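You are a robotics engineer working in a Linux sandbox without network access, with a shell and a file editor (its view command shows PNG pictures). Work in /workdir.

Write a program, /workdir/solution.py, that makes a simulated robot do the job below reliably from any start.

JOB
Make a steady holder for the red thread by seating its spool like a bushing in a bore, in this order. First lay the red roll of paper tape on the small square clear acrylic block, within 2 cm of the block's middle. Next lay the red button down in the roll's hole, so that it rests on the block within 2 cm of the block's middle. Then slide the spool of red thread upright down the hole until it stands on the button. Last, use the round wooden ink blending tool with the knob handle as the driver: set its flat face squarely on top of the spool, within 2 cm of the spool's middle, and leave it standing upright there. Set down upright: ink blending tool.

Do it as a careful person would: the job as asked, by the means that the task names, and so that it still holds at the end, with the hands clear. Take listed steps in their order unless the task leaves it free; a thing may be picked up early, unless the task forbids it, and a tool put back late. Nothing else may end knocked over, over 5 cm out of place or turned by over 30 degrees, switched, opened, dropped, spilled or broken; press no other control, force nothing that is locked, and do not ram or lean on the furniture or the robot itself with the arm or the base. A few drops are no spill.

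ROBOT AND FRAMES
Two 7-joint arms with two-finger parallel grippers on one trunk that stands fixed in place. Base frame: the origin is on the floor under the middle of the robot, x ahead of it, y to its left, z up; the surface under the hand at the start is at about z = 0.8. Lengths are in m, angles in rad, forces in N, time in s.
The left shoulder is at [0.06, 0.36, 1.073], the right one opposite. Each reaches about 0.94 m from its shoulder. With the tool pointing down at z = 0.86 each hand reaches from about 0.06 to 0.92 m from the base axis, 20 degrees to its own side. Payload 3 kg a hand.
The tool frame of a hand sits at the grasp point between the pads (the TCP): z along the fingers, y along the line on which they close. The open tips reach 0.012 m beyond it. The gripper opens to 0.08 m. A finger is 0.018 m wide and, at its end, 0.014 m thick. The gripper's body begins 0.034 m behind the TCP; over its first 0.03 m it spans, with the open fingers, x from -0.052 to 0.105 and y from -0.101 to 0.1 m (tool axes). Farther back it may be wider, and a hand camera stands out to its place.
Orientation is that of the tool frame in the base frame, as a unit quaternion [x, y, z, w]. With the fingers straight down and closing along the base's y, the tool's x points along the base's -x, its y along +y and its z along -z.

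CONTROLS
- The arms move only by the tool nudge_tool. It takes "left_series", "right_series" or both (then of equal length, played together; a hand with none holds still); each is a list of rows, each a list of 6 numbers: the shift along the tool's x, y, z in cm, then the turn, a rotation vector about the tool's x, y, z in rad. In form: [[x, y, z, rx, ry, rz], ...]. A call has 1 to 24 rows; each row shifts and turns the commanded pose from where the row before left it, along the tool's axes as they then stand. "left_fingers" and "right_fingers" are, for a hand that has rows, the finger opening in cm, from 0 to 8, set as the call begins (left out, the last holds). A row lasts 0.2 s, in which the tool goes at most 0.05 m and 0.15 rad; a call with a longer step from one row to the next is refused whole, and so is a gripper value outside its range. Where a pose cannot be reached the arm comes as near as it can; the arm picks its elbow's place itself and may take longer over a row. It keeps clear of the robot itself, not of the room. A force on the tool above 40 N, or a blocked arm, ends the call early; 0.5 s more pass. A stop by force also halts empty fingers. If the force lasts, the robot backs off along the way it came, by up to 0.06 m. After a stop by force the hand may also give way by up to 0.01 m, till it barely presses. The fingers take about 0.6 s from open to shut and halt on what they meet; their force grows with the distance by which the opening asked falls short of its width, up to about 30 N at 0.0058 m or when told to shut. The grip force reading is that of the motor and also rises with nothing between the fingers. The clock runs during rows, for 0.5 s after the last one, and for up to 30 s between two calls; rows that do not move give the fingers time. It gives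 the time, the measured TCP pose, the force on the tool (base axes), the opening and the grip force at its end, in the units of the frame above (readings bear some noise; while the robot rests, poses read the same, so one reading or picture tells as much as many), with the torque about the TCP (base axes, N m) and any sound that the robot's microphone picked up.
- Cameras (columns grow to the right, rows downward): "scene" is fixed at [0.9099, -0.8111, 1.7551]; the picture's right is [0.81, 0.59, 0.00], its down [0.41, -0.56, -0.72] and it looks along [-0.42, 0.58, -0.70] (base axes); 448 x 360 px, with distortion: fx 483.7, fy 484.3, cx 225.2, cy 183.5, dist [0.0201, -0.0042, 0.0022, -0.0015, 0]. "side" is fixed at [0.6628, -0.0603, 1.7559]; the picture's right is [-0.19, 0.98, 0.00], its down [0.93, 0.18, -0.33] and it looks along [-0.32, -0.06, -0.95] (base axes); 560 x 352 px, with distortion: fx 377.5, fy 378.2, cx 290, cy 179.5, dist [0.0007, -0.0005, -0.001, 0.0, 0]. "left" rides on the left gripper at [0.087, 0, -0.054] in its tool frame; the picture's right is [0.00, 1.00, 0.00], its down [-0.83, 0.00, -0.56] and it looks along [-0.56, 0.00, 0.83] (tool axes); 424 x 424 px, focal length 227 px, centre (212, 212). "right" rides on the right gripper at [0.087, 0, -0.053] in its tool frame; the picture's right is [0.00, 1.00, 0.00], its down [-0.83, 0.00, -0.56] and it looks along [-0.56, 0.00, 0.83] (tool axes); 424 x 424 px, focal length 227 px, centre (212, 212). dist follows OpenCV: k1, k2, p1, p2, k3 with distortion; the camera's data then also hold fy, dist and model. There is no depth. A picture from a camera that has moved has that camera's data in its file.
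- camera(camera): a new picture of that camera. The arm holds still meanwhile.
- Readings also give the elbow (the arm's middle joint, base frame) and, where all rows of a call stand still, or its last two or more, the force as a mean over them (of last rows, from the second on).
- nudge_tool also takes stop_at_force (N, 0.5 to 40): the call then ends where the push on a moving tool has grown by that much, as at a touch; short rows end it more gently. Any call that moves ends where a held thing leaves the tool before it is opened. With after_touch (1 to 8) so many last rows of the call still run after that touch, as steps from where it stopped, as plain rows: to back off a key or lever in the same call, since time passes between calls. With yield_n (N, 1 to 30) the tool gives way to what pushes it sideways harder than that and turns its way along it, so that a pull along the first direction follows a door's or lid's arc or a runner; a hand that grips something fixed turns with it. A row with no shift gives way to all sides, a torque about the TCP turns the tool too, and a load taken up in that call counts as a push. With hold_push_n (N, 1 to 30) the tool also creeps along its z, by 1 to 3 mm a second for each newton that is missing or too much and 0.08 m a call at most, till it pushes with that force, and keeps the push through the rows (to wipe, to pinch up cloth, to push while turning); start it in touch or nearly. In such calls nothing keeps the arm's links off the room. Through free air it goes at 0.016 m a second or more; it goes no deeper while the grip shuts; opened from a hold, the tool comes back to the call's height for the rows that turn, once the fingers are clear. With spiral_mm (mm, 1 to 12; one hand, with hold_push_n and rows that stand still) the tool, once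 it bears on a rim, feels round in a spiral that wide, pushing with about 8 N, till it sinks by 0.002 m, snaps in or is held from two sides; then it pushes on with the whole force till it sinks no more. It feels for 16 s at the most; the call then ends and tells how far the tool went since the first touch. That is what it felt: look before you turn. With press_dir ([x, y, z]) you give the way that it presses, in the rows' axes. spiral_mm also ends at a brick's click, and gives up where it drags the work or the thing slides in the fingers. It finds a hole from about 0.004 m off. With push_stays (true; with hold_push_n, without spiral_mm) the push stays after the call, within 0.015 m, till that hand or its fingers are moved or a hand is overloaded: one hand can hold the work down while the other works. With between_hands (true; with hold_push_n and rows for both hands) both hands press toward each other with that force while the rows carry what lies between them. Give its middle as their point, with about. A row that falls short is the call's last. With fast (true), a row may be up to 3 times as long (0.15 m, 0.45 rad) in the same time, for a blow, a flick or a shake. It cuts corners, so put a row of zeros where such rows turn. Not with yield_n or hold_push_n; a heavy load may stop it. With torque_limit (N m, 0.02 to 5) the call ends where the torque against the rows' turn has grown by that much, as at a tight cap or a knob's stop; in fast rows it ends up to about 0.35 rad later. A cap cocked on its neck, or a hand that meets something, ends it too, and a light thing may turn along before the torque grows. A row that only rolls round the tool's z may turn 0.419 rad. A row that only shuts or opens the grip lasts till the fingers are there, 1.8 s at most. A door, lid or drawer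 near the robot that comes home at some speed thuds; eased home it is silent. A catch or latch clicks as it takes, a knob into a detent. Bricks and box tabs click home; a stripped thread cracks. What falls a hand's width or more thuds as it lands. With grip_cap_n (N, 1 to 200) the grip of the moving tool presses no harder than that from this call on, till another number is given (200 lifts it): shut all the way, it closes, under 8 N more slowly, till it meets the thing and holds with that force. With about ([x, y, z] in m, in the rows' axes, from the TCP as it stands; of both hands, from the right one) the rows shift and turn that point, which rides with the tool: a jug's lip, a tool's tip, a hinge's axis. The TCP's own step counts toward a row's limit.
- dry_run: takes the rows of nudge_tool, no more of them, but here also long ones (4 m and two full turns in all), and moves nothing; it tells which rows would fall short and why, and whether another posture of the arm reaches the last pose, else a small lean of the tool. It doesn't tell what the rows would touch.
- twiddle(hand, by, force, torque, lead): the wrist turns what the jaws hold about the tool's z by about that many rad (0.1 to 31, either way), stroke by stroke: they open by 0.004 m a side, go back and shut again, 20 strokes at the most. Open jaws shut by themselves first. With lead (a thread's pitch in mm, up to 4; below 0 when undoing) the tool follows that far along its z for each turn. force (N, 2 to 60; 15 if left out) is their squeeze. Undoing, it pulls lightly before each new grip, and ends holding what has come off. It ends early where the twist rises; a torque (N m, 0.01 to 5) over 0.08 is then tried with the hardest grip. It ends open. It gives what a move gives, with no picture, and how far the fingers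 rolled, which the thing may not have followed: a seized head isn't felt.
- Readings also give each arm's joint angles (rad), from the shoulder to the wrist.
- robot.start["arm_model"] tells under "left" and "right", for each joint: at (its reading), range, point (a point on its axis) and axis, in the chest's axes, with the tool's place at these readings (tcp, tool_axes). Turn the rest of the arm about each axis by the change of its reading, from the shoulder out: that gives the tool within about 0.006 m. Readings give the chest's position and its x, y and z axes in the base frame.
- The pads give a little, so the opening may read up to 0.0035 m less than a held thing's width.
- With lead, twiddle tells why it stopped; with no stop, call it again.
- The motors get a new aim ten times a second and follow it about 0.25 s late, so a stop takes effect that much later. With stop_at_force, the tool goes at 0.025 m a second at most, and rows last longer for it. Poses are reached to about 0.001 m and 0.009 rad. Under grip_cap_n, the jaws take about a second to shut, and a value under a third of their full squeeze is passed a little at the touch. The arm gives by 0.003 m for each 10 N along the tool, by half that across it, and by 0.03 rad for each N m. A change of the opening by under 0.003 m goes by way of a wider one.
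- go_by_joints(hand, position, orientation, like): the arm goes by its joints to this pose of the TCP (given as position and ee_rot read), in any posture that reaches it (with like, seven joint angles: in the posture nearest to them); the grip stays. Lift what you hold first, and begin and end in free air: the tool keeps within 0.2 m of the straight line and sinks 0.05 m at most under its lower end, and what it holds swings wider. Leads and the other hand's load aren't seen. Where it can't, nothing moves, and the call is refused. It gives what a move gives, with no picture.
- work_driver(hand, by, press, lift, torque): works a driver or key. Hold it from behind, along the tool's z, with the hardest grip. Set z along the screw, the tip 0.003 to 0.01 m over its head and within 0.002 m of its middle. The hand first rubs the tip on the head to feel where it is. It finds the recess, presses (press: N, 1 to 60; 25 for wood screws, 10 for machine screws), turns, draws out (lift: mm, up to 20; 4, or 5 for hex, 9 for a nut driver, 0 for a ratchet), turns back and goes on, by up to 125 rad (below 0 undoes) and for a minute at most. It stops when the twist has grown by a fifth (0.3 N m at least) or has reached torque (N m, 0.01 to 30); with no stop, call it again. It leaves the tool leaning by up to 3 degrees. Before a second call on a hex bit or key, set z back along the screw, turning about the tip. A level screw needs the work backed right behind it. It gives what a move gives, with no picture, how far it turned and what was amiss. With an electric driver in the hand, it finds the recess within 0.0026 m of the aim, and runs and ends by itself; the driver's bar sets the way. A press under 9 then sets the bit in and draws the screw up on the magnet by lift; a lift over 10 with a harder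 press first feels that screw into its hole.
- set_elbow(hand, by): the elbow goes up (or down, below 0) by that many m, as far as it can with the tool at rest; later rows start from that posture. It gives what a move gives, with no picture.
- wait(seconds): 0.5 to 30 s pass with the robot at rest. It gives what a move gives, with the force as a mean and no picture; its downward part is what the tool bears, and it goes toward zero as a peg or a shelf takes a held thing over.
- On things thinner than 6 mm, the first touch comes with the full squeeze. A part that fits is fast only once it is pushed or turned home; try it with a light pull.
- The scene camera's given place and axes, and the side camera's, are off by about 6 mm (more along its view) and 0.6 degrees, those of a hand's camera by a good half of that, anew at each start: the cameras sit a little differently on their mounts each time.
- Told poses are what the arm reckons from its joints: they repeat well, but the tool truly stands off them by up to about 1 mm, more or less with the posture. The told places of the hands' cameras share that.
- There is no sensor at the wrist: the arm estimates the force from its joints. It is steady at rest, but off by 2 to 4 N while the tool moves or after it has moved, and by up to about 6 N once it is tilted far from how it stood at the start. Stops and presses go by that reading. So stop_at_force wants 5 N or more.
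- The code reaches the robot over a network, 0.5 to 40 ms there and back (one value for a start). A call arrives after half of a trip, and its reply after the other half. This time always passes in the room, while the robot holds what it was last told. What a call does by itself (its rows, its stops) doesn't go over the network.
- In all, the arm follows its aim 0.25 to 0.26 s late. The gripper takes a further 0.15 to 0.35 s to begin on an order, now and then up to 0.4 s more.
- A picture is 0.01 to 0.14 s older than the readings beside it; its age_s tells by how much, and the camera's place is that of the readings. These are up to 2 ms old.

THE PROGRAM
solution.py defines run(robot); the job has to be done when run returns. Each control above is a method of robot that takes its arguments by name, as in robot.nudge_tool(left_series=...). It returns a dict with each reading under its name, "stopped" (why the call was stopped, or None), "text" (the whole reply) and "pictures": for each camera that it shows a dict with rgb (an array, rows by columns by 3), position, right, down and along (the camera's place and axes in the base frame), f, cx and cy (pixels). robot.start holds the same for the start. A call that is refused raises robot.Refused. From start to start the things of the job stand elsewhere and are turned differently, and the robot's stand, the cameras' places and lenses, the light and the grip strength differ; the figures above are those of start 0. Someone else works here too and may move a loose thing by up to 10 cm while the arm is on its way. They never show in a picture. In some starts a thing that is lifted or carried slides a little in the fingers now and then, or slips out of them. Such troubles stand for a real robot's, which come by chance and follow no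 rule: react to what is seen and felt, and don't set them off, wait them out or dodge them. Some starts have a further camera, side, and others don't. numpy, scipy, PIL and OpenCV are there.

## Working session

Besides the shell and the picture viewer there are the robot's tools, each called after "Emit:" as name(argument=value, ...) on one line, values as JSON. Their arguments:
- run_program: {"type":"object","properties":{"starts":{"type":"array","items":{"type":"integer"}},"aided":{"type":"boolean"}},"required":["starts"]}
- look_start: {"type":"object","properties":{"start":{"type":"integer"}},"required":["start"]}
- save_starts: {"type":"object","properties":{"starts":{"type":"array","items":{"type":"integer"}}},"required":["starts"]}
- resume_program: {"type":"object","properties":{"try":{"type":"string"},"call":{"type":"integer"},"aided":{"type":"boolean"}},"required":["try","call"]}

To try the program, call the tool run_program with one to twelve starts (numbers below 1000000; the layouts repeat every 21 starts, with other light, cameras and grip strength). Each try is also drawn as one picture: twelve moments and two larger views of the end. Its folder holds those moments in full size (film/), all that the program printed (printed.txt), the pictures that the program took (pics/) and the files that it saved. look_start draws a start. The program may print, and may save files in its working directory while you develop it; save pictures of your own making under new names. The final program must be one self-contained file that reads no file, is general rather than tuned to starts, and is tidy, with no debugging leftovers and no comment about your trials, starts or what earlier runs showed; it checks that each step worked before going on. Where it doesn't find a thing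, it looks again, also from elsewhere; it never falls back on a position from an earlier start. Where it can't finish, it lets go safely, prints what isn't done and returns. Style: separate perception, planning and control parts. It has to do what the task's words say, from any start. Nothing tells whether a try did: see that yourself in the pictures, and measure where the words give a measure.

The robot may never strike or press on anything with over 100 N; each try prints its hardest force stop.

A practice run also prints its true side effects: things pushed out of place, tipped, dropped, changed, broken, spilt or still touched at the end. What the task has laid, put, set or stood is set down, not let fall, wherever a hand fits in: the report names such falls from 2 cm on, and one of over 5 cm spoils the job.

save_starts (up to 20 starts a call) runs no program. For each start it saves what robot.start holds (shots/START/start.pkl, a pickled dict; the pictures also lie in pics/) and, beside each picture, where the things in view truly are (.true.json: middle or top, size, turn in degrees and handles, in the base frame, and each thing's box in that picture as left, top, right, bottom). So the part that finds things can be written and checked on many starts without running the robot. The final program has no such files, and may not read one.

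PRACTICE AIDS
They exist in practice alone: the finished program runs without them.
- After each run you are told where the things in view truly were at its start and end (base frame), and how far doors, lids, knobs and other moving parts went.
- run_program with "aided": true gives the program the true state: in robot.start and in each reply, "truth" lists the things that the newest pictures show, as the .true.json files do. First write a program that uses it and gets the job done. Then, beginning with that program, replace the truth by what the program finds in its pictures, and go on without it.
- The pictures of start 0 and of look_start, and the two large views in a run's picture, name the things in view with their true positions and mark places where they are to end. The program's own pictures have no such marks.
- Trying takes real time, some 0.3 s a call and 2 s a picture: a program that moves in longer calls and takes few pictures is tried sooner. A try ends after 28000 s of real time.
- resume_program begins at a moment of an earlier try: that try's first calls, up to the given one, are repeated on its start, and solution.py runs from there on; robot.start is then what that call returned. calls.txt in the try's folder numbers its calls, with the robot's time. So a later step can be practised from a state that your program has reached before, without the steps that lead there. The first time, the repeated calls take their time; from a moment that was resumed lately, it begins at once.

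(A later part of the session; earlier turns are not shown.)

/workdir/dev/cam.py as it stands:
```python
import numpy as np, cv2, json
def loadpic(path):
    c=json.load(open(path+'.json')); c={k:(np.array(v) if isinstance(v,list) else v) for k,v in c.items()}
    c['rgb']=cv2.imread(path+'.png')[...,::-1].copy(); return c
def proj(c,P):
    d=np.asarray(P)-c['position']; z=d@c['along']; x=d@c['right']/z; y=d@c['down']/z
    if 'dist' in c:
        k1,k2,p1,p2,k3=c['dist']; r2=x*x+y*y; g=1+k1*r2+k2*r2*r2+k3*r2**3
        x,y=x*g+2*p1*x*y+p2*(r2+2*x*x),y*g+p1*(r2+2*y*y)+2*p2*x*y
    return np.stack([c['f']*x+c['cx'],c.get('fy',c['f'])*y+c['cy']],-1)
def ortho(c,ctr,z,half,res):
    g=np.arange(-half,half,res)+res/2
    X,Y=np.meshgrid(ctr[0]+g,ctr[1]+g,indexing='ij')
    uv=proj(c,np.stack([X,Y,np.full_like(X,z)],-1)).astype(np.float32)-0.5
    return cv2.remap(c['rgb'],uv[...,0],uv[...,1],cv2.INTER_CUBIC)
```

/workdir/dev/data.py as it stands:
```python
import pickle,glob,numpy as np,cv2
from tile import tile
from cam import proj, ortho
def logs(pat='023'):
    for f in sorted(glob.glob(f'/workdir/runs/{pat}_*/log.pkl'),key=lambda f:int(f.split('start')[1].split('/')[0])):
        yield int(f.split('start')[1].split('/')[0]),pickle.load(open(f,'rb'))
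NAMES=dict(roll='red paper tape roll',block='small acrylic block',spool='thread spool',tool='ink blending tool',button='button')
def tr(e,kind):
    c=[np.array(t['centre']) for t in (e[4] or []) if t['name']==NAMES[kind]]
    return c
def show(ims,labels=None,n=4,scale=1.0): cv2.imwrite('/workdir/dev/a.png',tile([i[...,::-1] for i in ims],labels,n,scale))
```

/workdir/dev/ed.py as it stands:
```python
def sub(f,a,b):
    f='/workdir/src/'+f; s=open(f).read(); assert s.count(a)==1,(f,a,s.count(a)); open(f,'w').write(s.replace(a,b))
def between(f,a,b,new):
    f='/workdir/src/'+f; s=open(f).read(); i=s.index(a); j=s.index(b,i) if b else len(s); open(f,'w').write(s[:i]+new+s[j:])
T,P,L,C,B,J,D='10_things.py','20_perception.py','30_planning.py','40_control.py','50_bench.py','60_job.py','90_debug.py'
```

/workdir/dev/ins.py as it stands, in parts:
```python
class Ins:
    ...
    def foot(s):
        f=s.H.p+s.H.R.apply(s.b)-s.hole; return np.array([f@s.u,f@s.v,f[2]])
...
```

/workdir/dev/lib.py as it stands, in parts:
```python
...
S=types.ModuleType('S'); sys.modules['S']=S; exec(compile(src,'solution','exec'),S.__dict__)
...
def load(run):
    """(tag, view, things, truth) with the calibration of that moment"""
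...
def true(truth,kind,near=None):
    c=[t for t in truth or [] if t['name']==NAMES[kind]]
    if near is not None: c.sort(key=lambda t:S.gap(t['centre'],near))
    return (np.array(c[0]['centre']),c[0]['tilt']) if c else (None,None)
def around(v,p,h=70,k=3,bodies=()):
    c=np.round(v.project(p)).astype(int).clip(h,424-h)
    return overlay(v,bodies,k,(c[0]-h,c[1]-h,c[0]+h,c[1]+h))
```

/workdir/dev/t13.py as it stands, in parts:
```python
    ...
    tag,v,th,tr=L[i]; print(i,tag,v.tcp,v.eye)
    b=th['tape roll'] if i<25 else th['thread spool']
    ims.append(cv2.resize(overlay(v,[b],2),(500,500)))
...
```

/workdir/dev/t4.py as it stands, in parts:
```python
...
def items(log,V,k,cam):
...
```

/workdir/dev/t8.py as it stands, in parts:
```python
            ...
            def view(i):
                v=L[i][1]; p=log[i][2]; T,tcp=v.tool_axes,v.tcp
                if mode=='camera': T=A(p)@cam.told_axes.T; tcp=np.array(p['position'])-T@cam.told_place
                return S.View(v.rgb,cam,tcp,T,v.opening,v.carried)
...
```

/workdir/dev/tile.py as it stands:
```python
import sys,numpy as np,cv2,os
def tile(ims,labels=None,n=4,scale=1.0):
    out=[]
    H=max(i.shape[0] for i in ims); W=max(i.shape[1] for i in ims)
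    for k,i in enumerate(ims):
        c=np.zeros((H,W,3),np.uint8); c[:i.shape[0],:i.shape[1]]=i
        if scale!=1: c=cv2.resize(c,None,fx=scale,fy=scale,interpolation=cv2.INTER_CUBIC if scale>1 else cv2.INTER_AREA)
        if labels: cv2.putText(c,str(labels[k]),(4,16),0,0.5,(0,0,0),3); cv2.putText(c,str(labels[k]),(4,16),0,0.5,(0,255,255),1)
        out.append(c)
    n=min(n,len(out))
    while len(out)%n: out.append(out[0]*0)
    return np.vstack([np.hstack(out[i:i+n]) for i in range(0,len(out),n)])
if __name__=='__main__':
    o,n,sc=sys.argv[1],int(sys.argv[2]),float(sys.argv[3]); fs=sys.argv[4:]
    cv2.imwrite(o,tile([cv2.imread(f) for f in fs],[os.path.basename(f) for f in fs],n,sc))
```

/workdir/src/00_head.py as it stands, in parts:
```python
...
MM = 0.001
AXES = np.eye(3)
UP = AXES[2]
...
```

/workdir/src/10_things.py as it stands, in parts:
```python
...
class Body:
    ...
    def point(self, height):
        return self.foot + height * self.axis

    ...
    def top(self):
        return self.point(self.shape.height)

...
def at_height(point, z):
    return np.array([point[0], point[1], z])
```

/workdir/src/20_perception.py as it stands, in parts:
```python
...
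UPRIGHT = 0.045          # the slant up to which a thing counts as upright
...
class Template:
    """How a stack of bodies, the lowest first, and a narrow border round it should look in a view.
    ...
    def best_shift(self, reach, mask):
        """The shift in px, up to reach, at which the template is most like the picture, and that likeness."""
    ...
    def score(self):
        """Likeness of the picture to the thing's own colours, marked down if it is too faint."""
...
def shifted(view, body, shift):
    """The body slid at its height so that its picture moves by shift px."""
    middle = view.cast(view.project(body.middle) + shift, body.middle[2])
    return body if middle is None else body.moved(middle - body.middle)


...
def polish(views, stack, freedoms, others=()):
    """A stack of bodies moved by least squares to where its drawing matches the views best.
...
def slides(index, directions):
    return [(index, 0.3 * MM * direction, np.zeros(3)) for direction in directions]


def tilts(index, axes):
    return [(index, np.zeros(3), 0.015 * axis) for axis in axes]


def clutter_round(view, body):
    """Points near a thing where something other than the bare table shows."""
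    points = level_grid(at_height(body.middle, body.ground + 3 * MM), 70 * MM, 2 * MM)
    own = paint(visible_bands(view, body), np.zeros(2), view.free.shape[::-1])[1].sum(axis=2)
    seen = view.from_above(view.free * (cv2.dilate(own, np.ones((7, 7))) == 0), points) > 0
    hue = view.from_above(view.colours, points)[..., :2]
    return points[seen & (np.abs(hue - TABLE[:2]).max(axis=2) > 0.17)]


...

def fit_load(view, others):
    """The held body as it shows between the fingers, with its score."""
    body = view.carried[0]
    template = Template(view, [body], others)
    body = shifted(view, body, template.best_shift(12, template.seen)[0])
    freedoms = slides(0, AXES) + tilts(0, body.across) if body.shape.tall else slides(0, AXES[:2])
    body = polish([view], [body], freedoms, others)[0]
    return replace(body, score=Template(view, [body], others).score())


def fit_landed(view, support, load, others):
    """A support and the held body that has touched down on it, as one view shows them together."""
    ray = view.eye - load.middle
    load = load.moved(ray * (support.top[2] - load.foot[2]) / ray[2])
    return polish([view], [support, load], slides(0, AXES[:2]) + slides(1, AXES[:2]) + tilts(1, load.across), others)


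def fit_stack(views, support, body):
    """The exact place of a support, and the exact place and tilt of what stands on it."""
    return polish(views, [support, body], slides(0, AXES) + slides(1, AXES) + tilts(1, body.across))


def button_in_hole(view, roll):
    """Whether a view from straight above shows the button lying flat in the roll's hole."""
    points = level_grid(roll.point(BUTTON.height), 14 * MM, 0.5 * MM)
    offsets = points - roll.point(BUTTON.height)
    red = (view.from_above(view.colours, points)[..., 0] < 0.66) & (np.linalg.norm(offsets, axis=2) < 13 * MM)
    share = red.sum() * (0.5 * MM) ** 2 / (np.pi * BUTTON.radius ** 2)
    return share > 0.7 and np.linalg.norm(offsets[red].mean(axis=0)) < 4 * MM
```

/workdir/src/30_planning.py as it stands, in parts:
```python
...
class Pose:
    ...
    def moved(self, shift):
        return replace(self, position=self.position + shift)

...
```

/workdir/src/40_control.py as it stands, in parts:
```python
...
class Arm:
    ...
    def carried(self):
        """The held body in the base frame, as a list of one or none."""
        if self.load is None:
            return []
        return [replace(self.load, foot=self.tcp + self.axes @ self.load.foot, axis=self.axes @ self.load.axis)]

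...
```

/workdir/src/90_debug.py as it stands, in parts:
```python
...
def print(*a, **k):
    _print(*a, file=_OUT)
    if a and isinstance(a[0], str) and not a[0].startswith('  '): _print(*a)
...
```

```bash
cd /workdir/dev; cat > t16.py <<'E'
from lib import *
ims=[]
for run in ('034_start10','034_start11'):
    L=load(run)
    idx=[i for i,e in enumerate(L) if 'seat_spool' in e[0] or 'set_onto' in e[0]]
    print([(i,L[i][0]) for i in idx][:6])
    k=[i for i in idx if 'set_onto' in L[i][0]][:2]
    for i in k:
        tag,v,th,tr=L[i]
        roll,sp=S.fit_landed(v,th['tape roll'],v.carried[0],[])
        ims.append(around(v,sp.point(0.012),70,4,[roll,sp]))
show(ims,cols=2) if 'cols' in show.__code__.co_varnames else show(ims)
E
python3 t16.py; grep -n "def show" -A12 data.py
```

```text
[(29, '91 seat_spool/fetch_for'), (30, '94 seat_spool/set_onto'), (31, '101 seat_spool/set_onto'), (32, '108 seat_spool/set_onto'), (33, '111 seat_spool/set_onto'), (34, '118 seat_spool/set_onto')]
[(29, '92 seat_spool/fetch_for'), (30, '98 seat_spool/set_onto'), (31, '101 seat_spool/set_onto'), (32, '108 seat_spool/set_onto'), (33, '112 seat_spool/set_onto'), (34, '117 seat_spool/set_onto')]
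11:def show(ims,labels=None,n=4,scale=1.0): cv2.imwrite('/workdir/dev/a.png',tile([i[...,::-1] for i in ims],labels,n,scale))
```

View /workdir/dev/a.png

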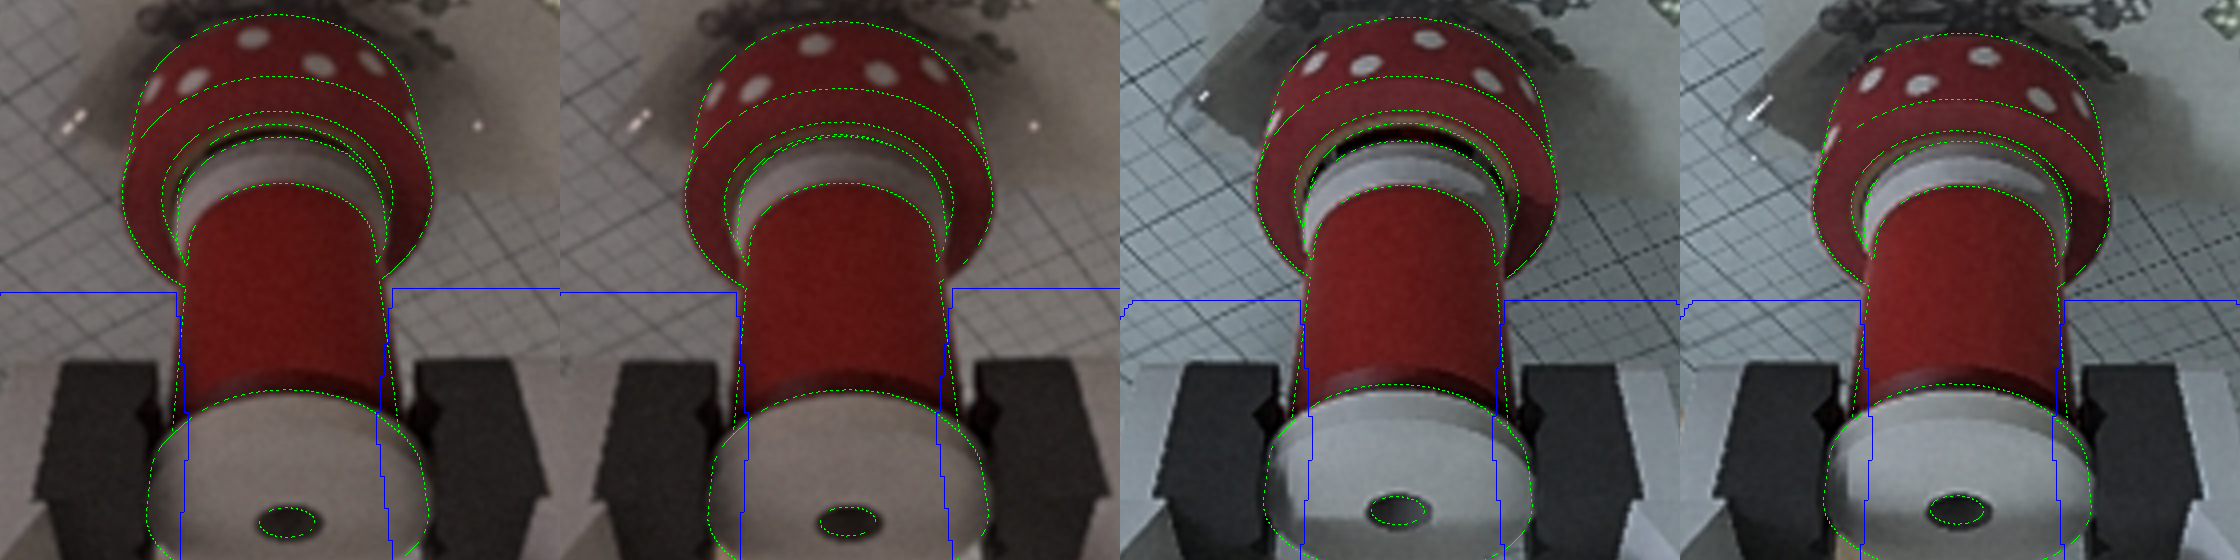

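```bash
cd /workdir/dev; python3 - <<'E'
from ed import *
between(P,'def clutter_round','def clutter_round','''def swings(index, body):
    """Tilts of a held body round the place at which it is gripped."""
    lever = body.middle - body.point(body.shape.grip_height)
    return [(index, np.cross(turn, lever), turn) for _, _, turn in tilts(index, body.across)]


''')
between(P,'def fit_load','def button_in_hole','''def fit_load(view, others):
    """The held body as it shows between the fingers, with its score. It may have slid down or swung."""
    held = view.carried[0]
    if held.shape.tall:
        body = max((held.moved(-drop * UP) for drop in np.arange(0, 12 * MM, 2 * MM)),
                   key=lambda body: Template(view, [body], others).score())
        body = polish([view], [body], slides(0, [UP]) + swings(0, body), others)[0]
        if body.axis @ held.axis > np.cos(UPRIGHT):
            body = polish([view], [held.moved(UP * (body.top - held.top))], slides(0, [UP]), others)[0]
    else:
        template = Template(view, [held], others)
        body = shifted(view, held, template.best_shift(12, template.seen)[0])
        body = polish([view], [body], slides(0, AXES[:2]), others)[0]
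    return replace(body, score=Template(view, [body], others).score())


def landing_miss(view, support, others):
    """How far the foot of a held body that has touched down is off the middle of its support."""
    load = view.carried[0]
    ray = view.eye - support.top
    support = support.moved(ray * (load.foot[2] - support.top[2]) / ray[2])
    support, load = polish([view], [support, load], slides(0, AXES[:2]) + swings(1, load), others)
    return at_height(load.foot - support.top, 0.0)


def fit_stack(views, support, body):
    """The exact place of a support, and the exact place and tilt of what stands on it."""
    return polish(views, [support, body], slides(0, AXES[:2]) + slides(1, AXES) + tilts(1, body.across))


''')
E
cat > t17.py <<'E'
from lib import *
for run in sys.argv[1:]:
    L=load(run); print('==',run)
    held=None; prev=None
    for i,(tag,v,th,tr) in enumerate(L):
        if not v.carried or not v.carried[0].shape.tall: held=None; continue
        b=v.carried[0]; kind='spool' if b.shape is S.SPOOL else 'tool'
        c,t=true(tr,kind)
        if c is None: continue
        oth=[x for x in th.values() if x.shape is not b.shape]
        if held is None or 'fetch_for' in tag:
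            f=S.fit_load(v,oth)
            held=S.replace(f,foot=(f.foot-v.tcp)@v.tool_axes,axis=f.axis@v.tool_axes)
            print(i,kind,'before',((c-b.middle)@v.tool_axes*1000).round(1),'after',((c-f.middle)@v.tool_axes*1000).round(1),'tilt',t,np.degrees(f.slant).round(1),round(f.score,2))
        else:
            v.carried=[S.replace(held,foot=v.tcp+v.tool_axes@held.foot,axis=v.tool_axes@held.axis)]
            sup=th['tape roll' if kind=='spool' else 'thread spool']; sc,_=true(tr,'roll' if kind=='spool' else 'spool')
            m=S.landing_miss(v,sup,[x for x in oth if x is not sup])
            print('     ',i,'miss',(m@v.tool_axes*1000).round(1)[:2],'true mid',None if sc is None else ((c-sc)*[1,1,0]@v.tool_axes*1000).round(1)[:2],'z',c[2],'tilt',t, 'foot-top',round((v.carried[0].foot[2]-sup.top[2])*1000,1))
E
python3 t17.py 033_start0 034_start7 034_start9 034_start10 034_start11 034_start12 034_start13
```

```text
== 033_start0
35 spool before [ 0.5 -0.2 -0.2] after [ 0.5 -0.2 -0.3] tilt 0 0.3 0.98
      36 miss [-0.5  0.1] true mid [0. 0.] z 0.85 tilt 2 foot-top -0.1
      37 miss [-0.2 -0. ] true mid [0. 0.] z 0.85 tilt 1 foot-top 0.1
43 tool before [-0.1 -0.3  0.1] after [-0.1 -0.3  0.2] tilt 0 0.3 0.92
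      44 miss [-1.1 -0.1] true mid [-0.9 -0.4] z 0.904 tilt 1 foot-top 0.6
== 034_start7
38 spool before [-0.5  0.2 -0.5] after [-0.3  0.2 -0.8] tilt 1 0.6 0.93
      39 miss [-0.3 -0.2] true mid [ 0.9 -0.4] z 0.851 tilt 1 foot-top 0.4
      40 miss [-0.4  0.3] true mid [0. 0.] z 0.85 tilt 0 foot-top -0.2
      41 miss [-0.3  0.3] true mid [0. 0.] z 0.85 tilt 0 foot-top -0.1
47 tool before [-0.   0.4 -0.1] after [-2.5 -0.3  2.9] tilt 1 3.5 0.86
      48 miss [-1.7 -0.3] true mid [-0.7 -1.9] z 0.904 tilt 2 foot-top 2.8
      49 miss [2.4 0.9] true mid [ 1.7 -0.7] z 0.904 tilt 3 foot-top 2.7
== 034_start9
59 spool before [ 0.3 -0.4 -1.3] after [ 0.3 -0.4 -0.8] tilt 1 0.3 0.98
      60 miss [0.7 0.2] true mid [ 2.2 -0.1] z 0.851 tilt 2 foot-top 0.9
      61 miss [0.6 0.8] true mid [1.8 0.8] z 0.851 tilt 1 foot-top 0.6
      62 miss [-0.4  0.4] true mid [0. 0.] z 0.85 tilt 1 foot-top -0.1
74 tool before [-0.9  0.6  0.3] after [-0.9  0.6  0.5] tilt 0 0.3 0.92
      75 miss [-1.1 -0. ] true mid [-0.5 -1.3] z 0.904 tilt 2 foot-top 1.2
== 034_start10
29 spool before [-0.4  0.1  0.3] after [-0.4  0.1  2. ] tilt 0 0.1 0.97
      30 miss [-2.2  0.7] true mid [-0.8  0.6] z 0.851 tilt 0 foot-top 2.1
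      31 miss [-1.   0.5] true mid [0.6 0.8] z 0.851 tilt 3 foot-top 2.3
      32 miss [-0.9  0.2] true mid [1.4 0.3] z 0.851 tilt 3 foot-top 2.2
      33 miss [-1.   0.2] true mid [ 0.8 -0.6] z 0.851 tilt 3 foot-top 2.3
      34 miss [-1.4  0.3] true mid [0. 0.] z 0.85 tilt 3 foot-top 1.9
40 spool before [-0.   0.   0.4] after [-0.   0.   1.9] tilt 1 0.2 0.97
      41 miss [-2.1 -0. ] true mid [-1.4 -0.3] z 0.85 tilt 1 foot-top 3.4
      42 miss [-1.2  0.8] true mid [1.9 1.1] z 0.851 tilt 4 foot-top 4.3
      43 miss [-0.5  0.2] true mid [3.6 0. ] z 0.852 tilt 5 foot-top 4.6
== 034_start11
29 spool before [-0.3  0.3 -0.1] after [-0.3  0.3  0.6] tilt 1 0.1 0.96
      30 miss [-2.7 -0.1] true mid [-2.2  0.2] z 0.851 tilt 1 foot-top 1.8
      31 miss [-0.2  0.5] true mid [1.9 1.2] z 0.851 tilt 2 foot-top 1.9
      32 miss [0.4 0.1] true mid [2.8 0.6] z 0.851 tilt 2 foot-top 2.0
      33 miss [0.4 0.2] true mid [2.8 0.7] z 0.851 tilt 2 foot-top 1.9
      34 miss [-0.6  0.7] true mid [1.9 1.2] z 0.851 tilt 2 foot-top 1.8
40 spool before [-0.3  0.4 -0.2] after [-0.3  0.4  1.3] tilt 12 11.8 0.97
      41 miss [-3.   0.7] true mid [-3.   0.7] z 0.851 tilt 1 foot-top 2.6
      42 miss [-1.1 -0.3] true mid [0.5 0.8] z 0.85 tilt 6 foot-top 2.2
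      43 miss [-1.  -0.2] true mid [0.5 0.8] z 0.85 tilt 5 foot-top 2.2
49 spool before [-0.2  0.1  0.3] after [-0.2  0.1  0.5] tilt 1 1.0 0.96
      50 miss [-3.2 -0.3] true mid [-2.2  0.2] z 0.851 tilt 1 foot-top 2.0
      51 miss [-0.6  0.8] true mid [1.9 1.2] z 0.851 tilt 2 foot-top 2.5
      52 miss [-0.4  0.2] true mid [2.7 0.7] z 0.851 tilt 2 foot-top 2.6
58 tool before [-0.2 -0.   0.2] after [-2.4  0.1  5.1] tilt 0 6.0 0.85
      59 miss [-4.2 -0.5] true mid [-3.1  0.7] z 0.904 tilt 4 foot-top 5.1
      60 miss [6.4 0.7] true mid [7.1 0.3] z 0.903 tilt 7 foot-top 4.2
      61 miss [-4.4 -0.4] true mid [-1.4 -0.3] z 0.905 tilt 4 foot-top 5.5
      62 miss [5.6 0.3] true mid [2.7 0.7] z 0.904 tilt 4 foot-top 5.2
68 tool before [-0.3  0.1 -0.3] after [-2.3  0.3  3.9] tilt 0 4.9 0.86
69 tool before [-2.2  0.1  4.6] after [-4.2  0.1  8.4] tilt 0 8.8 0.82
70 tool before [-4.8 -0.   8.2] after [-6.   0.5 10.8] tilt 0 11.1 0.79
76 spool before [-0.4 -0.3  0.1] after [-0.4 -0.3  1.3] tilt 1 0.3 0.96
      77 miss [-3.2  0.2] true mid [-2.7 -0.7] z 0.851 tilt 1 foot-top 2.6
      78 miss [-1.  -0.2] true mid [0. 0.] z 0.85 tilt 2 foot-top 2.2
      79 miss [-0.9  0.2] true mid [0.5 0.9] z 0.851 tilt 2 foot-top 2.3
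      80 miss [-1.  0.] true mid [0.5 0.9] z 0.85 tilt 2 foot-top 2.2
      81 miss [-1.1 -0.1] true mid [0. 0.] z 0.85 tilt 2 foot-top 2.0
== 034_start12
29 spool before [-0.  -0.1  3.7] after [-0.  -0.1  0. ] tilt 0 0.6 0.97
      30 miss [-2.   0.9] true mid [-0.8  0.6] z 0.851 tilt 0 foot-top 1.3
      31 miss [-0.6 -0.2] true mid [0. 0.] z 0.85 tilt 2 foot-top 1.2
      32 miss [-0.7 -0.2] true mid [0. 0.] z 0.85 tilt 1 foot-top 0.8
      33 miss [-0.6  0.1] true mid [ 0.8 -0.6] z 0.85 tilt 1 foot-top 1.2
      34 miss [-0.6  0.1] true mid [ 0.8 -0.6] z 0.85 tilt 1 foot-top 1.1
40 tool before [-0.3 -0.4  0.1] after [-0.3 -0.4  0.5] tilt 1 0.7 0.92
      41 miss [-1.3 -0.5] true mid [-1.4 -0.2] z 0.904 tilt 1 foot-top 0.0
== 034_start13
75 spool before [1.4 0.3 3.9] after [ 1.4  0.3 -1.6] tilt 0 0.3 0.97
      76 miss [-0.6 -0.3] true mid [0. 0.] z 0.85 tilt 2 foot-top -2.0
      77 miss [-0.2  0.1] true mid [0.5 0.8] z 0.851 tilt 1 foot-top -1.3
      78 miss [-0.3  0. ] true mid [0. 0.] z 0.851 tilt 1 foot-top -1.6
      79 miss [-0.1 -0.4] true mid [ 0.8 -0.5] z 0.851 tilt 1 foot-top -1.3
85 spool before [ 0.8 -0.3 -0.3] after [ 0.8 -0.3  1.3] tilt 3 2.7 0.97
      86 miss [-0.   0.4] true mid [0. 0.] z 0.85 tilt 2 foot-top 5.1
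      87 miss [-0.9  0.2] true mid [0. 0.] z 0.85 tilt 5 foot-top 5.5
```

```bash
cd /workdir; ls runs | tr '\n' ' '; echo; wc -l dev/e*.py dev/base.py | tr '\n' ' '; echo; cat dev/base.py | head -90; cat shots/0/pics/*scene*.true.json 2>/dev/null | python3 -c "
import json,sys
d=json.load(sys.stdin); d=d if isinstance(d,list) else d.get('things',d)
for t in d: print({k:v for k,v in t.items() if k!='box'})" | cut -c1-220 | head -24
```

```text
003_start0 004_start0 005_start0 006_start0 007_start0 008_start0 009_start0 010_start0 011_start0 012_start0 013_start0 014_start0 015_start0 016_start0 017_start0 018_start0 019_start0 020_start0 021_start0 022_start0 023_start1 023_start10 023_start2 023_start3 023_start4 023_start5 023_start6 023_start7 023_start8 023_start9 024_start3 025_start3 026_start3 027_start0 027_start2 027_start3 027_start7 028_start2 029_start2 030_start1 030_start4 030_start5 030_start6 030_start7 030_start8 031_start1 032_start0 032_start6 032_start7 032_start9 033_start0 033_start7 034_start10 034_start11 034_start12 034_start13 034_start7 034_start9 
   24 dev/e1.py    10 dev/e10.py    25 dev/e11.py    12 dev/e12.py    17 dev/e13.py    17 dev/e14.py    14 dev/e15.py    25 dev/e16.py    19 dev/e17.py    18 dev/e18.py    26 dev/e19.py    22 dev/e2.py    17 dev/e20.py    10 dev/e21.py    20 dev/e22.py    18 dev/e3.py    20 dev/e4.py    10 dev/e5.py    18 dev/e6.py    15 dev/e7.py    13 dev/e8.py    20 dev/e9.py     5 dev/ed.py    48 dev/base.py   443 total 
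import numpy as np, pickle, json
from scipy.spatial.transform import Rotation as Rot
def down(yaw=0.0, lean=0.0):
    return Rot.from_euler('z', yaw) * Rot.from_quat([0,1,0,0]) * Rot.from_euler('y', lean)
class W: last=None; log=[]; truth=None
class A:
    def __init__(s, robot, side):
        s.r=robot; s.side=side
        if W.last is None: W.last=robot.start; W.truth=robot.start.get('truth')
        s.sync()
    def sync(s): s.cp=s.p; s.cR=s.R
    @property
    def p(s): return np.array(W.last[s.side+'_position'])
    @property
    def R(s): return Rot.from_quat(W.last[s.side+'_ee_rot'])
    def go(s,p,R=None,f=None,step=0.04,astep=0.14,say=True,hold=0,**kw):
        R=s.cR if R is None else R; p=np.array(p,float); p0,R0=s.cp,s.cR
        rv=(R0.inv()*R).as_rotvec()
        n=int(max(1,np.ceil(np.linalg.norm(p-p0)/step),np.ceil(np.linalg.norm(rv)/astep)))
        rows=[list(map(float,np.r_[(R0*Rot.from_rotvec(rv*i/n)).inv().apply((p-p0)/n)*100,rv/n])) for i in range(n)]+[[0.]*6]*hold
        s.cp,s.cR=p,R
        for i in range(0,len(rows),24):
            a={s.side+'_series':rows[i:i+24]}
            if f is not None: a[s.side+'_fingers']=f
            W.last=s.r.nudge_tool(**a,**kw)
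            if W.last['stopped']: s.sync(); break
        if say: s.say('go',p,R)
        return W.last
    def settle(s,p,R=None,n=3,tol=0.0002):
        p=np.array(p,float)
        for i in range(n):
            e=p-s.p
            if np.linalg.norm(e)<tol: break
            s.go(s.cp+e,None,say=False); s.say('  settle',p,R)
    def say(s,tag,p=None,R=None):
        l=W.last
        print(tag,'t',l['time'],'p',s.p,'err',None if p is None else ((s.p-np.array(p))*1000).round(1),None if R is None else (R.inv()*s.R).as_rotvec().round(4),'F',l[s.side+'_contact_force'],'w',l[s.side+'_width'],l[s.side+'_finger_force'],'stop',(l['stopped'] or '')[:60],*[f'{k}={v}' for k,v in l.items() if not k.startswith(('left','right','chest','stop')) and k not in('text','time','stopped','truth','pictures','arm_model')])
    def grip(s,f,n=1,**kw):
        W.last=s.r.nudge_tool(**{s.side+'_series':[[0]*6]*n,s.side+'_fingers':f},**kw); s.say('grip')
    def pic(s,tag,cam=None,show=()):
        cam=cam or s.side
        r=s.r.camera(camera=cam); W.truth=r.get('truth')
        W.log.append((tag,cam,r['pictures'][cam],{k:v for k,v in W.last.items() if k not in('pictures',)},r.get('truth')))
        print('pic',tag,[(x['name'].split()[-1],x['centre'],x['tilt']) for x in (W.truth or []) if x['name'].split()[-1] in show])
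        return r['pictures'][cam]
def dump(name='log.pkl'): pickle.dump(W.log,open(name,'wb'))
def truth(name):
    return [np.array(x['centre']) for x in W.truth if x['name']==name]
{'name': 'red paper tape roll', 'centre': [0.353, -0.225, 0.807], 'size': [0.042, 0.04, 0.015], 'yaw': -166.0, 'tilt': 0, 'foot_top_z': [0.8, 0.815]}
{'name': 'small acrylic block', 'centre': [0.662, -0.058, 0.809], 'size': [0.048, 0.048, 0.01], 'yaw': -75.0, 'tilt': 0, 'foot_top_z': [0.804, 0.814]}
{'name': 'button', 'centre': [0.532, -0.38, 0.802], 'size': [0.022, 0.021, 0.004], 'yaw': 92.0, 'tilt': 0, 'foot_top_z': [0.8, 0.804]}
{'name': 'thread spool', 'centre': [0.443, 0.155, 0.821], 'size': [0.028, 0.028, 0.043], 'yaw': 37.0, 'tilt': 0, 'foot_top_z': [0.8, 0.843]}
{'name': 'ink blending tool', 'centre': [0.366, 0.137, 0.832], 'size': [0.032, 0.032, 0.065], 'yaw': 111.0, 'tilt': 0, 'foot_top_z': [0.8, 0.865]}
{'name': 'large acrylic block', 'centre': [0.605, 0.225, 0.806], 'size': [0.084, 0.064, 0.012], 'yaw': -82.0, 'tilt': 0, 'foot_top_z': [0.8, 0.812]}
{'name': 'cream note card', 'centre': [0.705, 0.225, 0.8], 'size': [0.089, 0.064, 0.0], 'yaw': -87.0, 'tilt': 0, 'foot_top_z': [0.8, 0.8]}
{'name': 'white background card', 'centre': [0.62, 0.35, 0.8], 'size': [0.075, 0.1, 0.0], 'yaw': -94.0, 'tilt': 0, 'foot_top_z': [0.8, 0.8]}
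{'name': 'blue ink pad lid', 'centre': [0.805, 0.225, 0.812], 'size': [0.075, 0.052, 0.011], 'yaw': -95.0, 'tilt': 0, 'foot_top_z': [0.807, 0.818]}
{'name': 'blue ink pad', 'centre': [0.805, 0.225, 0.807], 'size': [0.075, 0.052, 0.014], 'yaw': -95.0, 'tilt': 0, 'foot_top_z': [0.8, 0.813]}
{'name': 'button', 'centre': [0.505, -0.25, 0.802], 'size': [0.022, 0.021, 0.004], 'yaw': -90.0, 'tilt': 0, 'foot_top_z': [0.8, 0.804]}
{'name': 'noel stamp', 'centre': [0.785, 0.32, 0.813], 'size': [0.05, 0.03, 0.026], 'yaw': -100.0, 'tilt': 0, 'foot_top_z': [0.8, 0.826]}
{'name': 'teal sparkle pen', 'centre': [0.577, -0.415, 0.806], 'size': [0.011, 0.011, 0.139], 'yaw': 92.0, 'tilt': 90, 'foot_top_z': [0.8, 0.811]}
{'name': 'fine-tip glue bottle', 'centre': [0.505, -0.45, 0.812], 'size': [0.024, 0.024, 0.061], 'yaw': -90.0, 'tilt': 90, 'foot_top_z': [0.8, 0.824]}
{'name': 'glue nozzle', 'centre': [0.545, -0.45, 0.812], 'size': [0.018, 0.018, 0.033], 'yaw': -90.0, 'tilt': 90, 'foot_top_z': [0.803, 0.821]}
{'name': 'silver sparkle pen', 'centre': [0.614, -0.418, 0.806], 'size': [0.011, 0.011, 0.139], 'yaw': 95.0, 'tilt': 90, 'foot_top_z': [0.8, 0.811]}
```

```bash
cd /workdir; for i in 13 16 17 19 20 22; do echo "--- e$i"; cat dev/e$i.py | cut -c1-200; done
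```

```text
--- e13
def run(robot):
    R=A(robot,'right'); b=np.array([0,0,0.0296]); foot=R.p+R.R.apply(b)
    R.go(R.p+[0,0,0.008],down(0.3+0.26),say=False)
    I=Ins(R,b,[foot[0],foot[1],0.829],sign=-1,axis='x'); a=0.47
    R.go(*I.pose(0,0.012,0),step=0.005,say=False)
    R.go(*I.pose(0,0.012,a),step=0.005,astep=0.06,say=False)
    R.go(*I.pose(0,0.002,a),step=0.001,say=False); I.bias[2]=0.002; I.rep('in')
    for F in (8,14,20,26,28): I.step(F,a,0)
    R.pic('deep')
    for k in range(3):
        for c in (0.06,0.12,0.0,-0.06,-0.12,0):
            I.step(28,a,0,c,tag=f'c{c}')
            if abs(c)>0.1: R.pic(f'c{c}')
            if I.foot()[2]<-0.009: break
        R.pic('mid')
        if I.foot()[2]<-0.009: break
    dump()
--- e16
def run(robot):
    R=A(robot,'right'); R0=down(0.3); S=['spool','roll']
    def touch(xy,z,tag):
        R.go([xy[0],xy[1],z+0.0126+0.004],R0,say=False,step=0.02); out=[]
        for d in (0.001,0.003,0.005):
            R.go([xy[0],xy[1],z+0.0126-d],R0,step=0.0015,say=False,hold=1); out.append((round(R.p[2],4),W.last['right_contact_force'][2]))
        print('##',tag,out); R.go([xy[0],xy[1],z+0.0126+0.006],R0,say=False,step=0.002)
    c=np.array([0.660,-0.060]); m=np.array([0.60,-0.10])
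    touch(c,0.8715,'spool on rim')
    R.grip(4.5); R.go([*c,0.872],step=0.01,say=False); R.grip(0); R.go([*c,0.91],step=0.01,say=False)
    R.go([*m,0.91],say=False); R.go([*m,0.85],say=False); R.go([*m,0.840],step=0.002,stop_at_force=5); R.sync(); R.grip(4.5); R.go([*m,0.9],say=False); R.grip(0); R.pic('x',show=S)
    sp=truth('thread spool')[0]
    touch(sp[:2],sp[2]+0.0215,'spool on mat')
    R.go([*m,0.9],say=False); m2=m+[0.0,0.035]; R.go([*m2,0.9],say=False); touch(m2,sp[2]-0.0215,'mat'); R.go([*m2,0.9],say=False)
    R.go([*c,0.9],say=False); R.pic('y',show=S); c=truth('red paper tape roll')[0][:2]
    touch(c+[0.008,0],0.829,'roll')
    R.pic('z',show=S)
    for hd in (14,32):
        Rh=down(np.radians(hd)); y=Rh.apply([0,1,0])[:2]
        for dep in (0.0015,0.004,0.009):
            c=truth('red paper tape roll')[0][:2]; q=c+y*0.015
            R.go([*q,0.85],Rh,f=1.7,say=False,hold=2); R.go([*q,0.829+0.0126-dep],Rh,step=0.003,say=False)
            R.grip(0,grip_cap_n=10); w1=W.last['right_width']; R.grip(0,grip_cap_n=200)
            print('## wall',hd,dep,R.p,w1,W.last['right_width']); R.pic('w',show=S); R.grip(1.7); R.go([*q,0.85],Rh,say=False); R.pic('u',show=S)
    dump()
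--- e17
def yaws(): return [(x['name'].split()[-1],x['yaw']) for x in W.last['truth'] if x['name'].split()[-1] in ('roll','spool')]
def run(robot):
    R=A(robot,'right'); b=np.array([0,0,0.0296]); foot=R.p+R.R.apply(b); hole=np.array([foot[0]-0.001,foot[1],0.829])
    for k in (10,7,13,4,16,1):
        R.go(hole+[0,0,0.0296+0.006],down(0.3+np.radians(k)),say=False,step=0.005)
        I=Ins(R,b,hole); I.R0=down(0.3+np.radians(k)); a=0.2
        R.go(*I.pose(0,0.006,a),step=0.005,astep=0.06,say=False)
        R.go(*I.pose(0.0,0.001,a),step=0.001,say=False); I.bias[2]=0.001
        for F,aa in ((6,a),(8,0.1),(8,0.03),(8,0),(16,0),(26,0),(30,0)):
            I.step(F,aa,tag=f'k{k}')
            if I.foot()[2]<-0.003: break
        print(yaws()); R.pic(f'k{k}')
        if I.foot()[2]<-0.003:
            for F in (10,15,20,20): I.step(F,0)
            R.pic('in'); break
        for F in (15,3,0): I.step(F,0,dmax=0.008)
        hole[:2]=(R.p+R.R.apply(b))[:2]
        R.go(R.cp+[0,0,0.006],say=False,step=0.002); I.rep('up')
    dump()
--- e19
def yaws(): return [(x['name'].split()[-1],x['centre'],x['yaw'],x['tilt']) for x in W.last['truth'] if x['name'].split()[-1] in ('roll','spool')]
def run(robot):
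    R=A(robot,'right'); L=A(robot,'left'); D=lambda d:down(np.radians(d))
    L.go([0.45,0.5,1.1],down(),say=False)
    at=lambda c,z:np.array([c[0],c[1],z])
    sp=truth('thread spool')[0]; R.go(at(sp,0.93),D(136-180+90),f=4.5,say=False); R.go(R.cp,D(136),say=False); R.pic('s'); sp=truth('thread spool')[0]
    R.go(at(sp,0.93),say=False); R.go(at(sp,0.848),step=0.02,say=False); R.grip(0); R.go(at(sp,0.9),say=False)
    y=np.array([np.cos(np.radians(104)),np.sin(np.radians(104)),0]); roll=np.array([0.353,-0.225,0.807])
    R.go(at(roll+0.06*y,0.9),D(104),say=False); R.pic('r'); roll=truth('red paper tape roll')[0]
    q=roll+y*0.0365
    R.go(at(q,0.9),say=False); R.go(at(q,0.8485),step=0.01,say=False); R.settle(at(q,0.848),n=1); R.grip(4.5,n=2); R.go(at(q,0.9),say=False); R.pic('set'); print(yaws())
    def squeeze(c,hd,op,tag):
        R.go(at(c,0.9),D(hd),f=op,say=False); R.go(at(c,0.818),step=0.02,say=False); R.go(R.cp+at(c,0.815)-R.p,say=False); R.go(R.cp+at(c,0.8133)-R.p,say=False); out=[]
        for cap in (4,6,8,10,12,15,18,21,24,27,200):
            W.last=robot.nudge_tool(right_series=[[0]*6]*4,right_fingers=0,grip_cap_n=cap); out.append((round(W.last['right_width']*1000,1),W.last['right_finger_force']))
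        print('##',tag,R.p,yaws(),out); R.pic(tag); R.grip(op,n=2); R.go(at(c,0.9),say=False)
    squeeze(roll+y*0.014,14,8,'pair flat')
    sp=np.array([x['centre'] for x in W.last['truth'] if x['name']=='thread spool'][0]); roll=np.array([x['centre'] for x in W.last['truth'] if x['name']=='red paper tape roll'][0])
    R.go(at(sp,0.9),D(104),f=4.5,say=False); R.go(at(sp,0.848),step=0.02,say=False); R.grip(0); R.go(at(sp+y*0.002,0.849),D(113),say=False); R.go(at(sp+y*0.002,0.848),say=False); R.grip(4.5,n=2); R.go
    squeeze(roll+y*0.014,14,8,'pair vertex')
    sp=np.array([x['centre'] for x in W.last['truth'] if x['name']=='thread spool'][0]); roll=np.array([x['centre'] for x in W.last['truth'] if x['name']=='red paper tape roll'][0])
    R.go(at(sp,0.9),D(104),f=4.5,say=False); R.go(at(sp,0.848),step=0.02,say=False); R.grip(0); R.go(at(sp+y*0.002,0.852),say=False); R.go(at(sp+y*0.05,0.852),say=False); R.go(at(sp+y*0.05,0.848),say=
    squeeze(roll,14,5.5,'roll')
    squeeze(sp+y*0.05,14,4.5,'spool vertex')
    squeeze(sp+y*0.05,23,4.5,'spool flat')
    dump()
--- e20
def yaws(): return [(x['name'].split()[-1],x['centre'],x['yaw'],x['tilt']) for x in W.last['truth'] if x['name'].split()[-1] in ('roll',)]
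def run(robot):
    R=A(robot,'right'); D=lambda d,l=0:down(np.radians(d),l)
    at=lambda c,z:np.array([c[0],c[1],z])
    roll=np.array([0.353,-0.225,0.807])
    R.go(at(roll,0.9),D(14),f=2,say=False); R.pic('r')
    for hd,sg,dep in ((14,1,0.002),(14,-1,0.002),(14+36,1,0.002),(14,1,0.0035),(32,1,0.001)):
        roll=truth('red paper tape roll')[0]
        Rh=D(hd,0.62); y=Rh.apply([0,1,0]); low=Rh.apply([-0.0088,0,0.0126]); mid=low.copy()
        xh=Rh.apply([1,0,0]); xh[2]=0; xh/=np.linalg.norm(xh)
        q=at(roll,0.815-dep)+y*sg*0.0167-low+xh*dep*0.35
        R.go(q+[0,0,0.02],Rh,f=1.6,say=False); R.go(q+[0,0,0.005],step=0.01,say=False); R.go(R.cp+q+[0,0,0.003]-R.p,say=False); R.go(R.cp+q-R.p,say=False); out=[]
        for cap in (4,6,8,10,12,15,18,21,24,200):
            W.last=robot.nudge_tool(right_series=[[0]*6]*4,right_fingers=0,grip_cap_n=cap); out.append((round(W.last['right_width']*1000,1),W.last['right_finger_force']))
        print('##',hd,sg,dep,((R.p-q)*1000).round(1),yaws(),out); R.pic('w'); R.grip(1.6,n=2); R.go(q+[0,0,0.02],say=False); R.pic('u')
    R.grip(0,n=4); R.grip(0,grip_cap_n=4,n=3)
    dump()
--- e22
def run(robot):
    R=A(robot,'right'); R0=R.R; p0=R.p.copy()
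    def hop(aim,up=0.004,n=2,dwell=3):
        rows=[]; cur=R.cp
        pts=[cur+(aim+[0,0,up]-cur)*(i+1)/n for i in range(n)]+[aim+[0,0,up*(1-(i+1)/n)] for i in range(n)]+[aim]*dwell
        for q in pts: rows.append([*map(float,R0.inv().apply(q-cur)*100),0,0,0]); cur=q
        W.last=robot.nudge_tool(right_series=rows); R.cp=aim.copy()
    rng=np.random.default_rng(0)
    for up,n in ((0.004,2),(0.002,1),(0.008,2),(0.004,1)):
        out=[]
        for k in range(10):
            d=np.r_[rng.uniform(-0.001,0.001,2),0]
            hop(p0+d,up,n); out.append((R.p-p0-d)*1000)
        out=np.array(out); print(up,n,'mean',out.mean(0).round(2),'sd',out.std(0).round(2)); print(out.round(1).tolist())
    out=[]
    for k in range(10):
        d=np.r_[rng.uniform(-0.001,0.001,2),0]
        R.go(p0+d,R0,say=False,hold=3); a=(R.p-p0-d)*1000
        W.last=robot.wait(seconds=1.5); out.append(np.r_[a,(R.p-p0-d)*1000])
    out=np.array(out); print('plain','mean',out.mean(0).round(2),'sd',out.std(0).round(2)); print(out.round(1).tolist())
```

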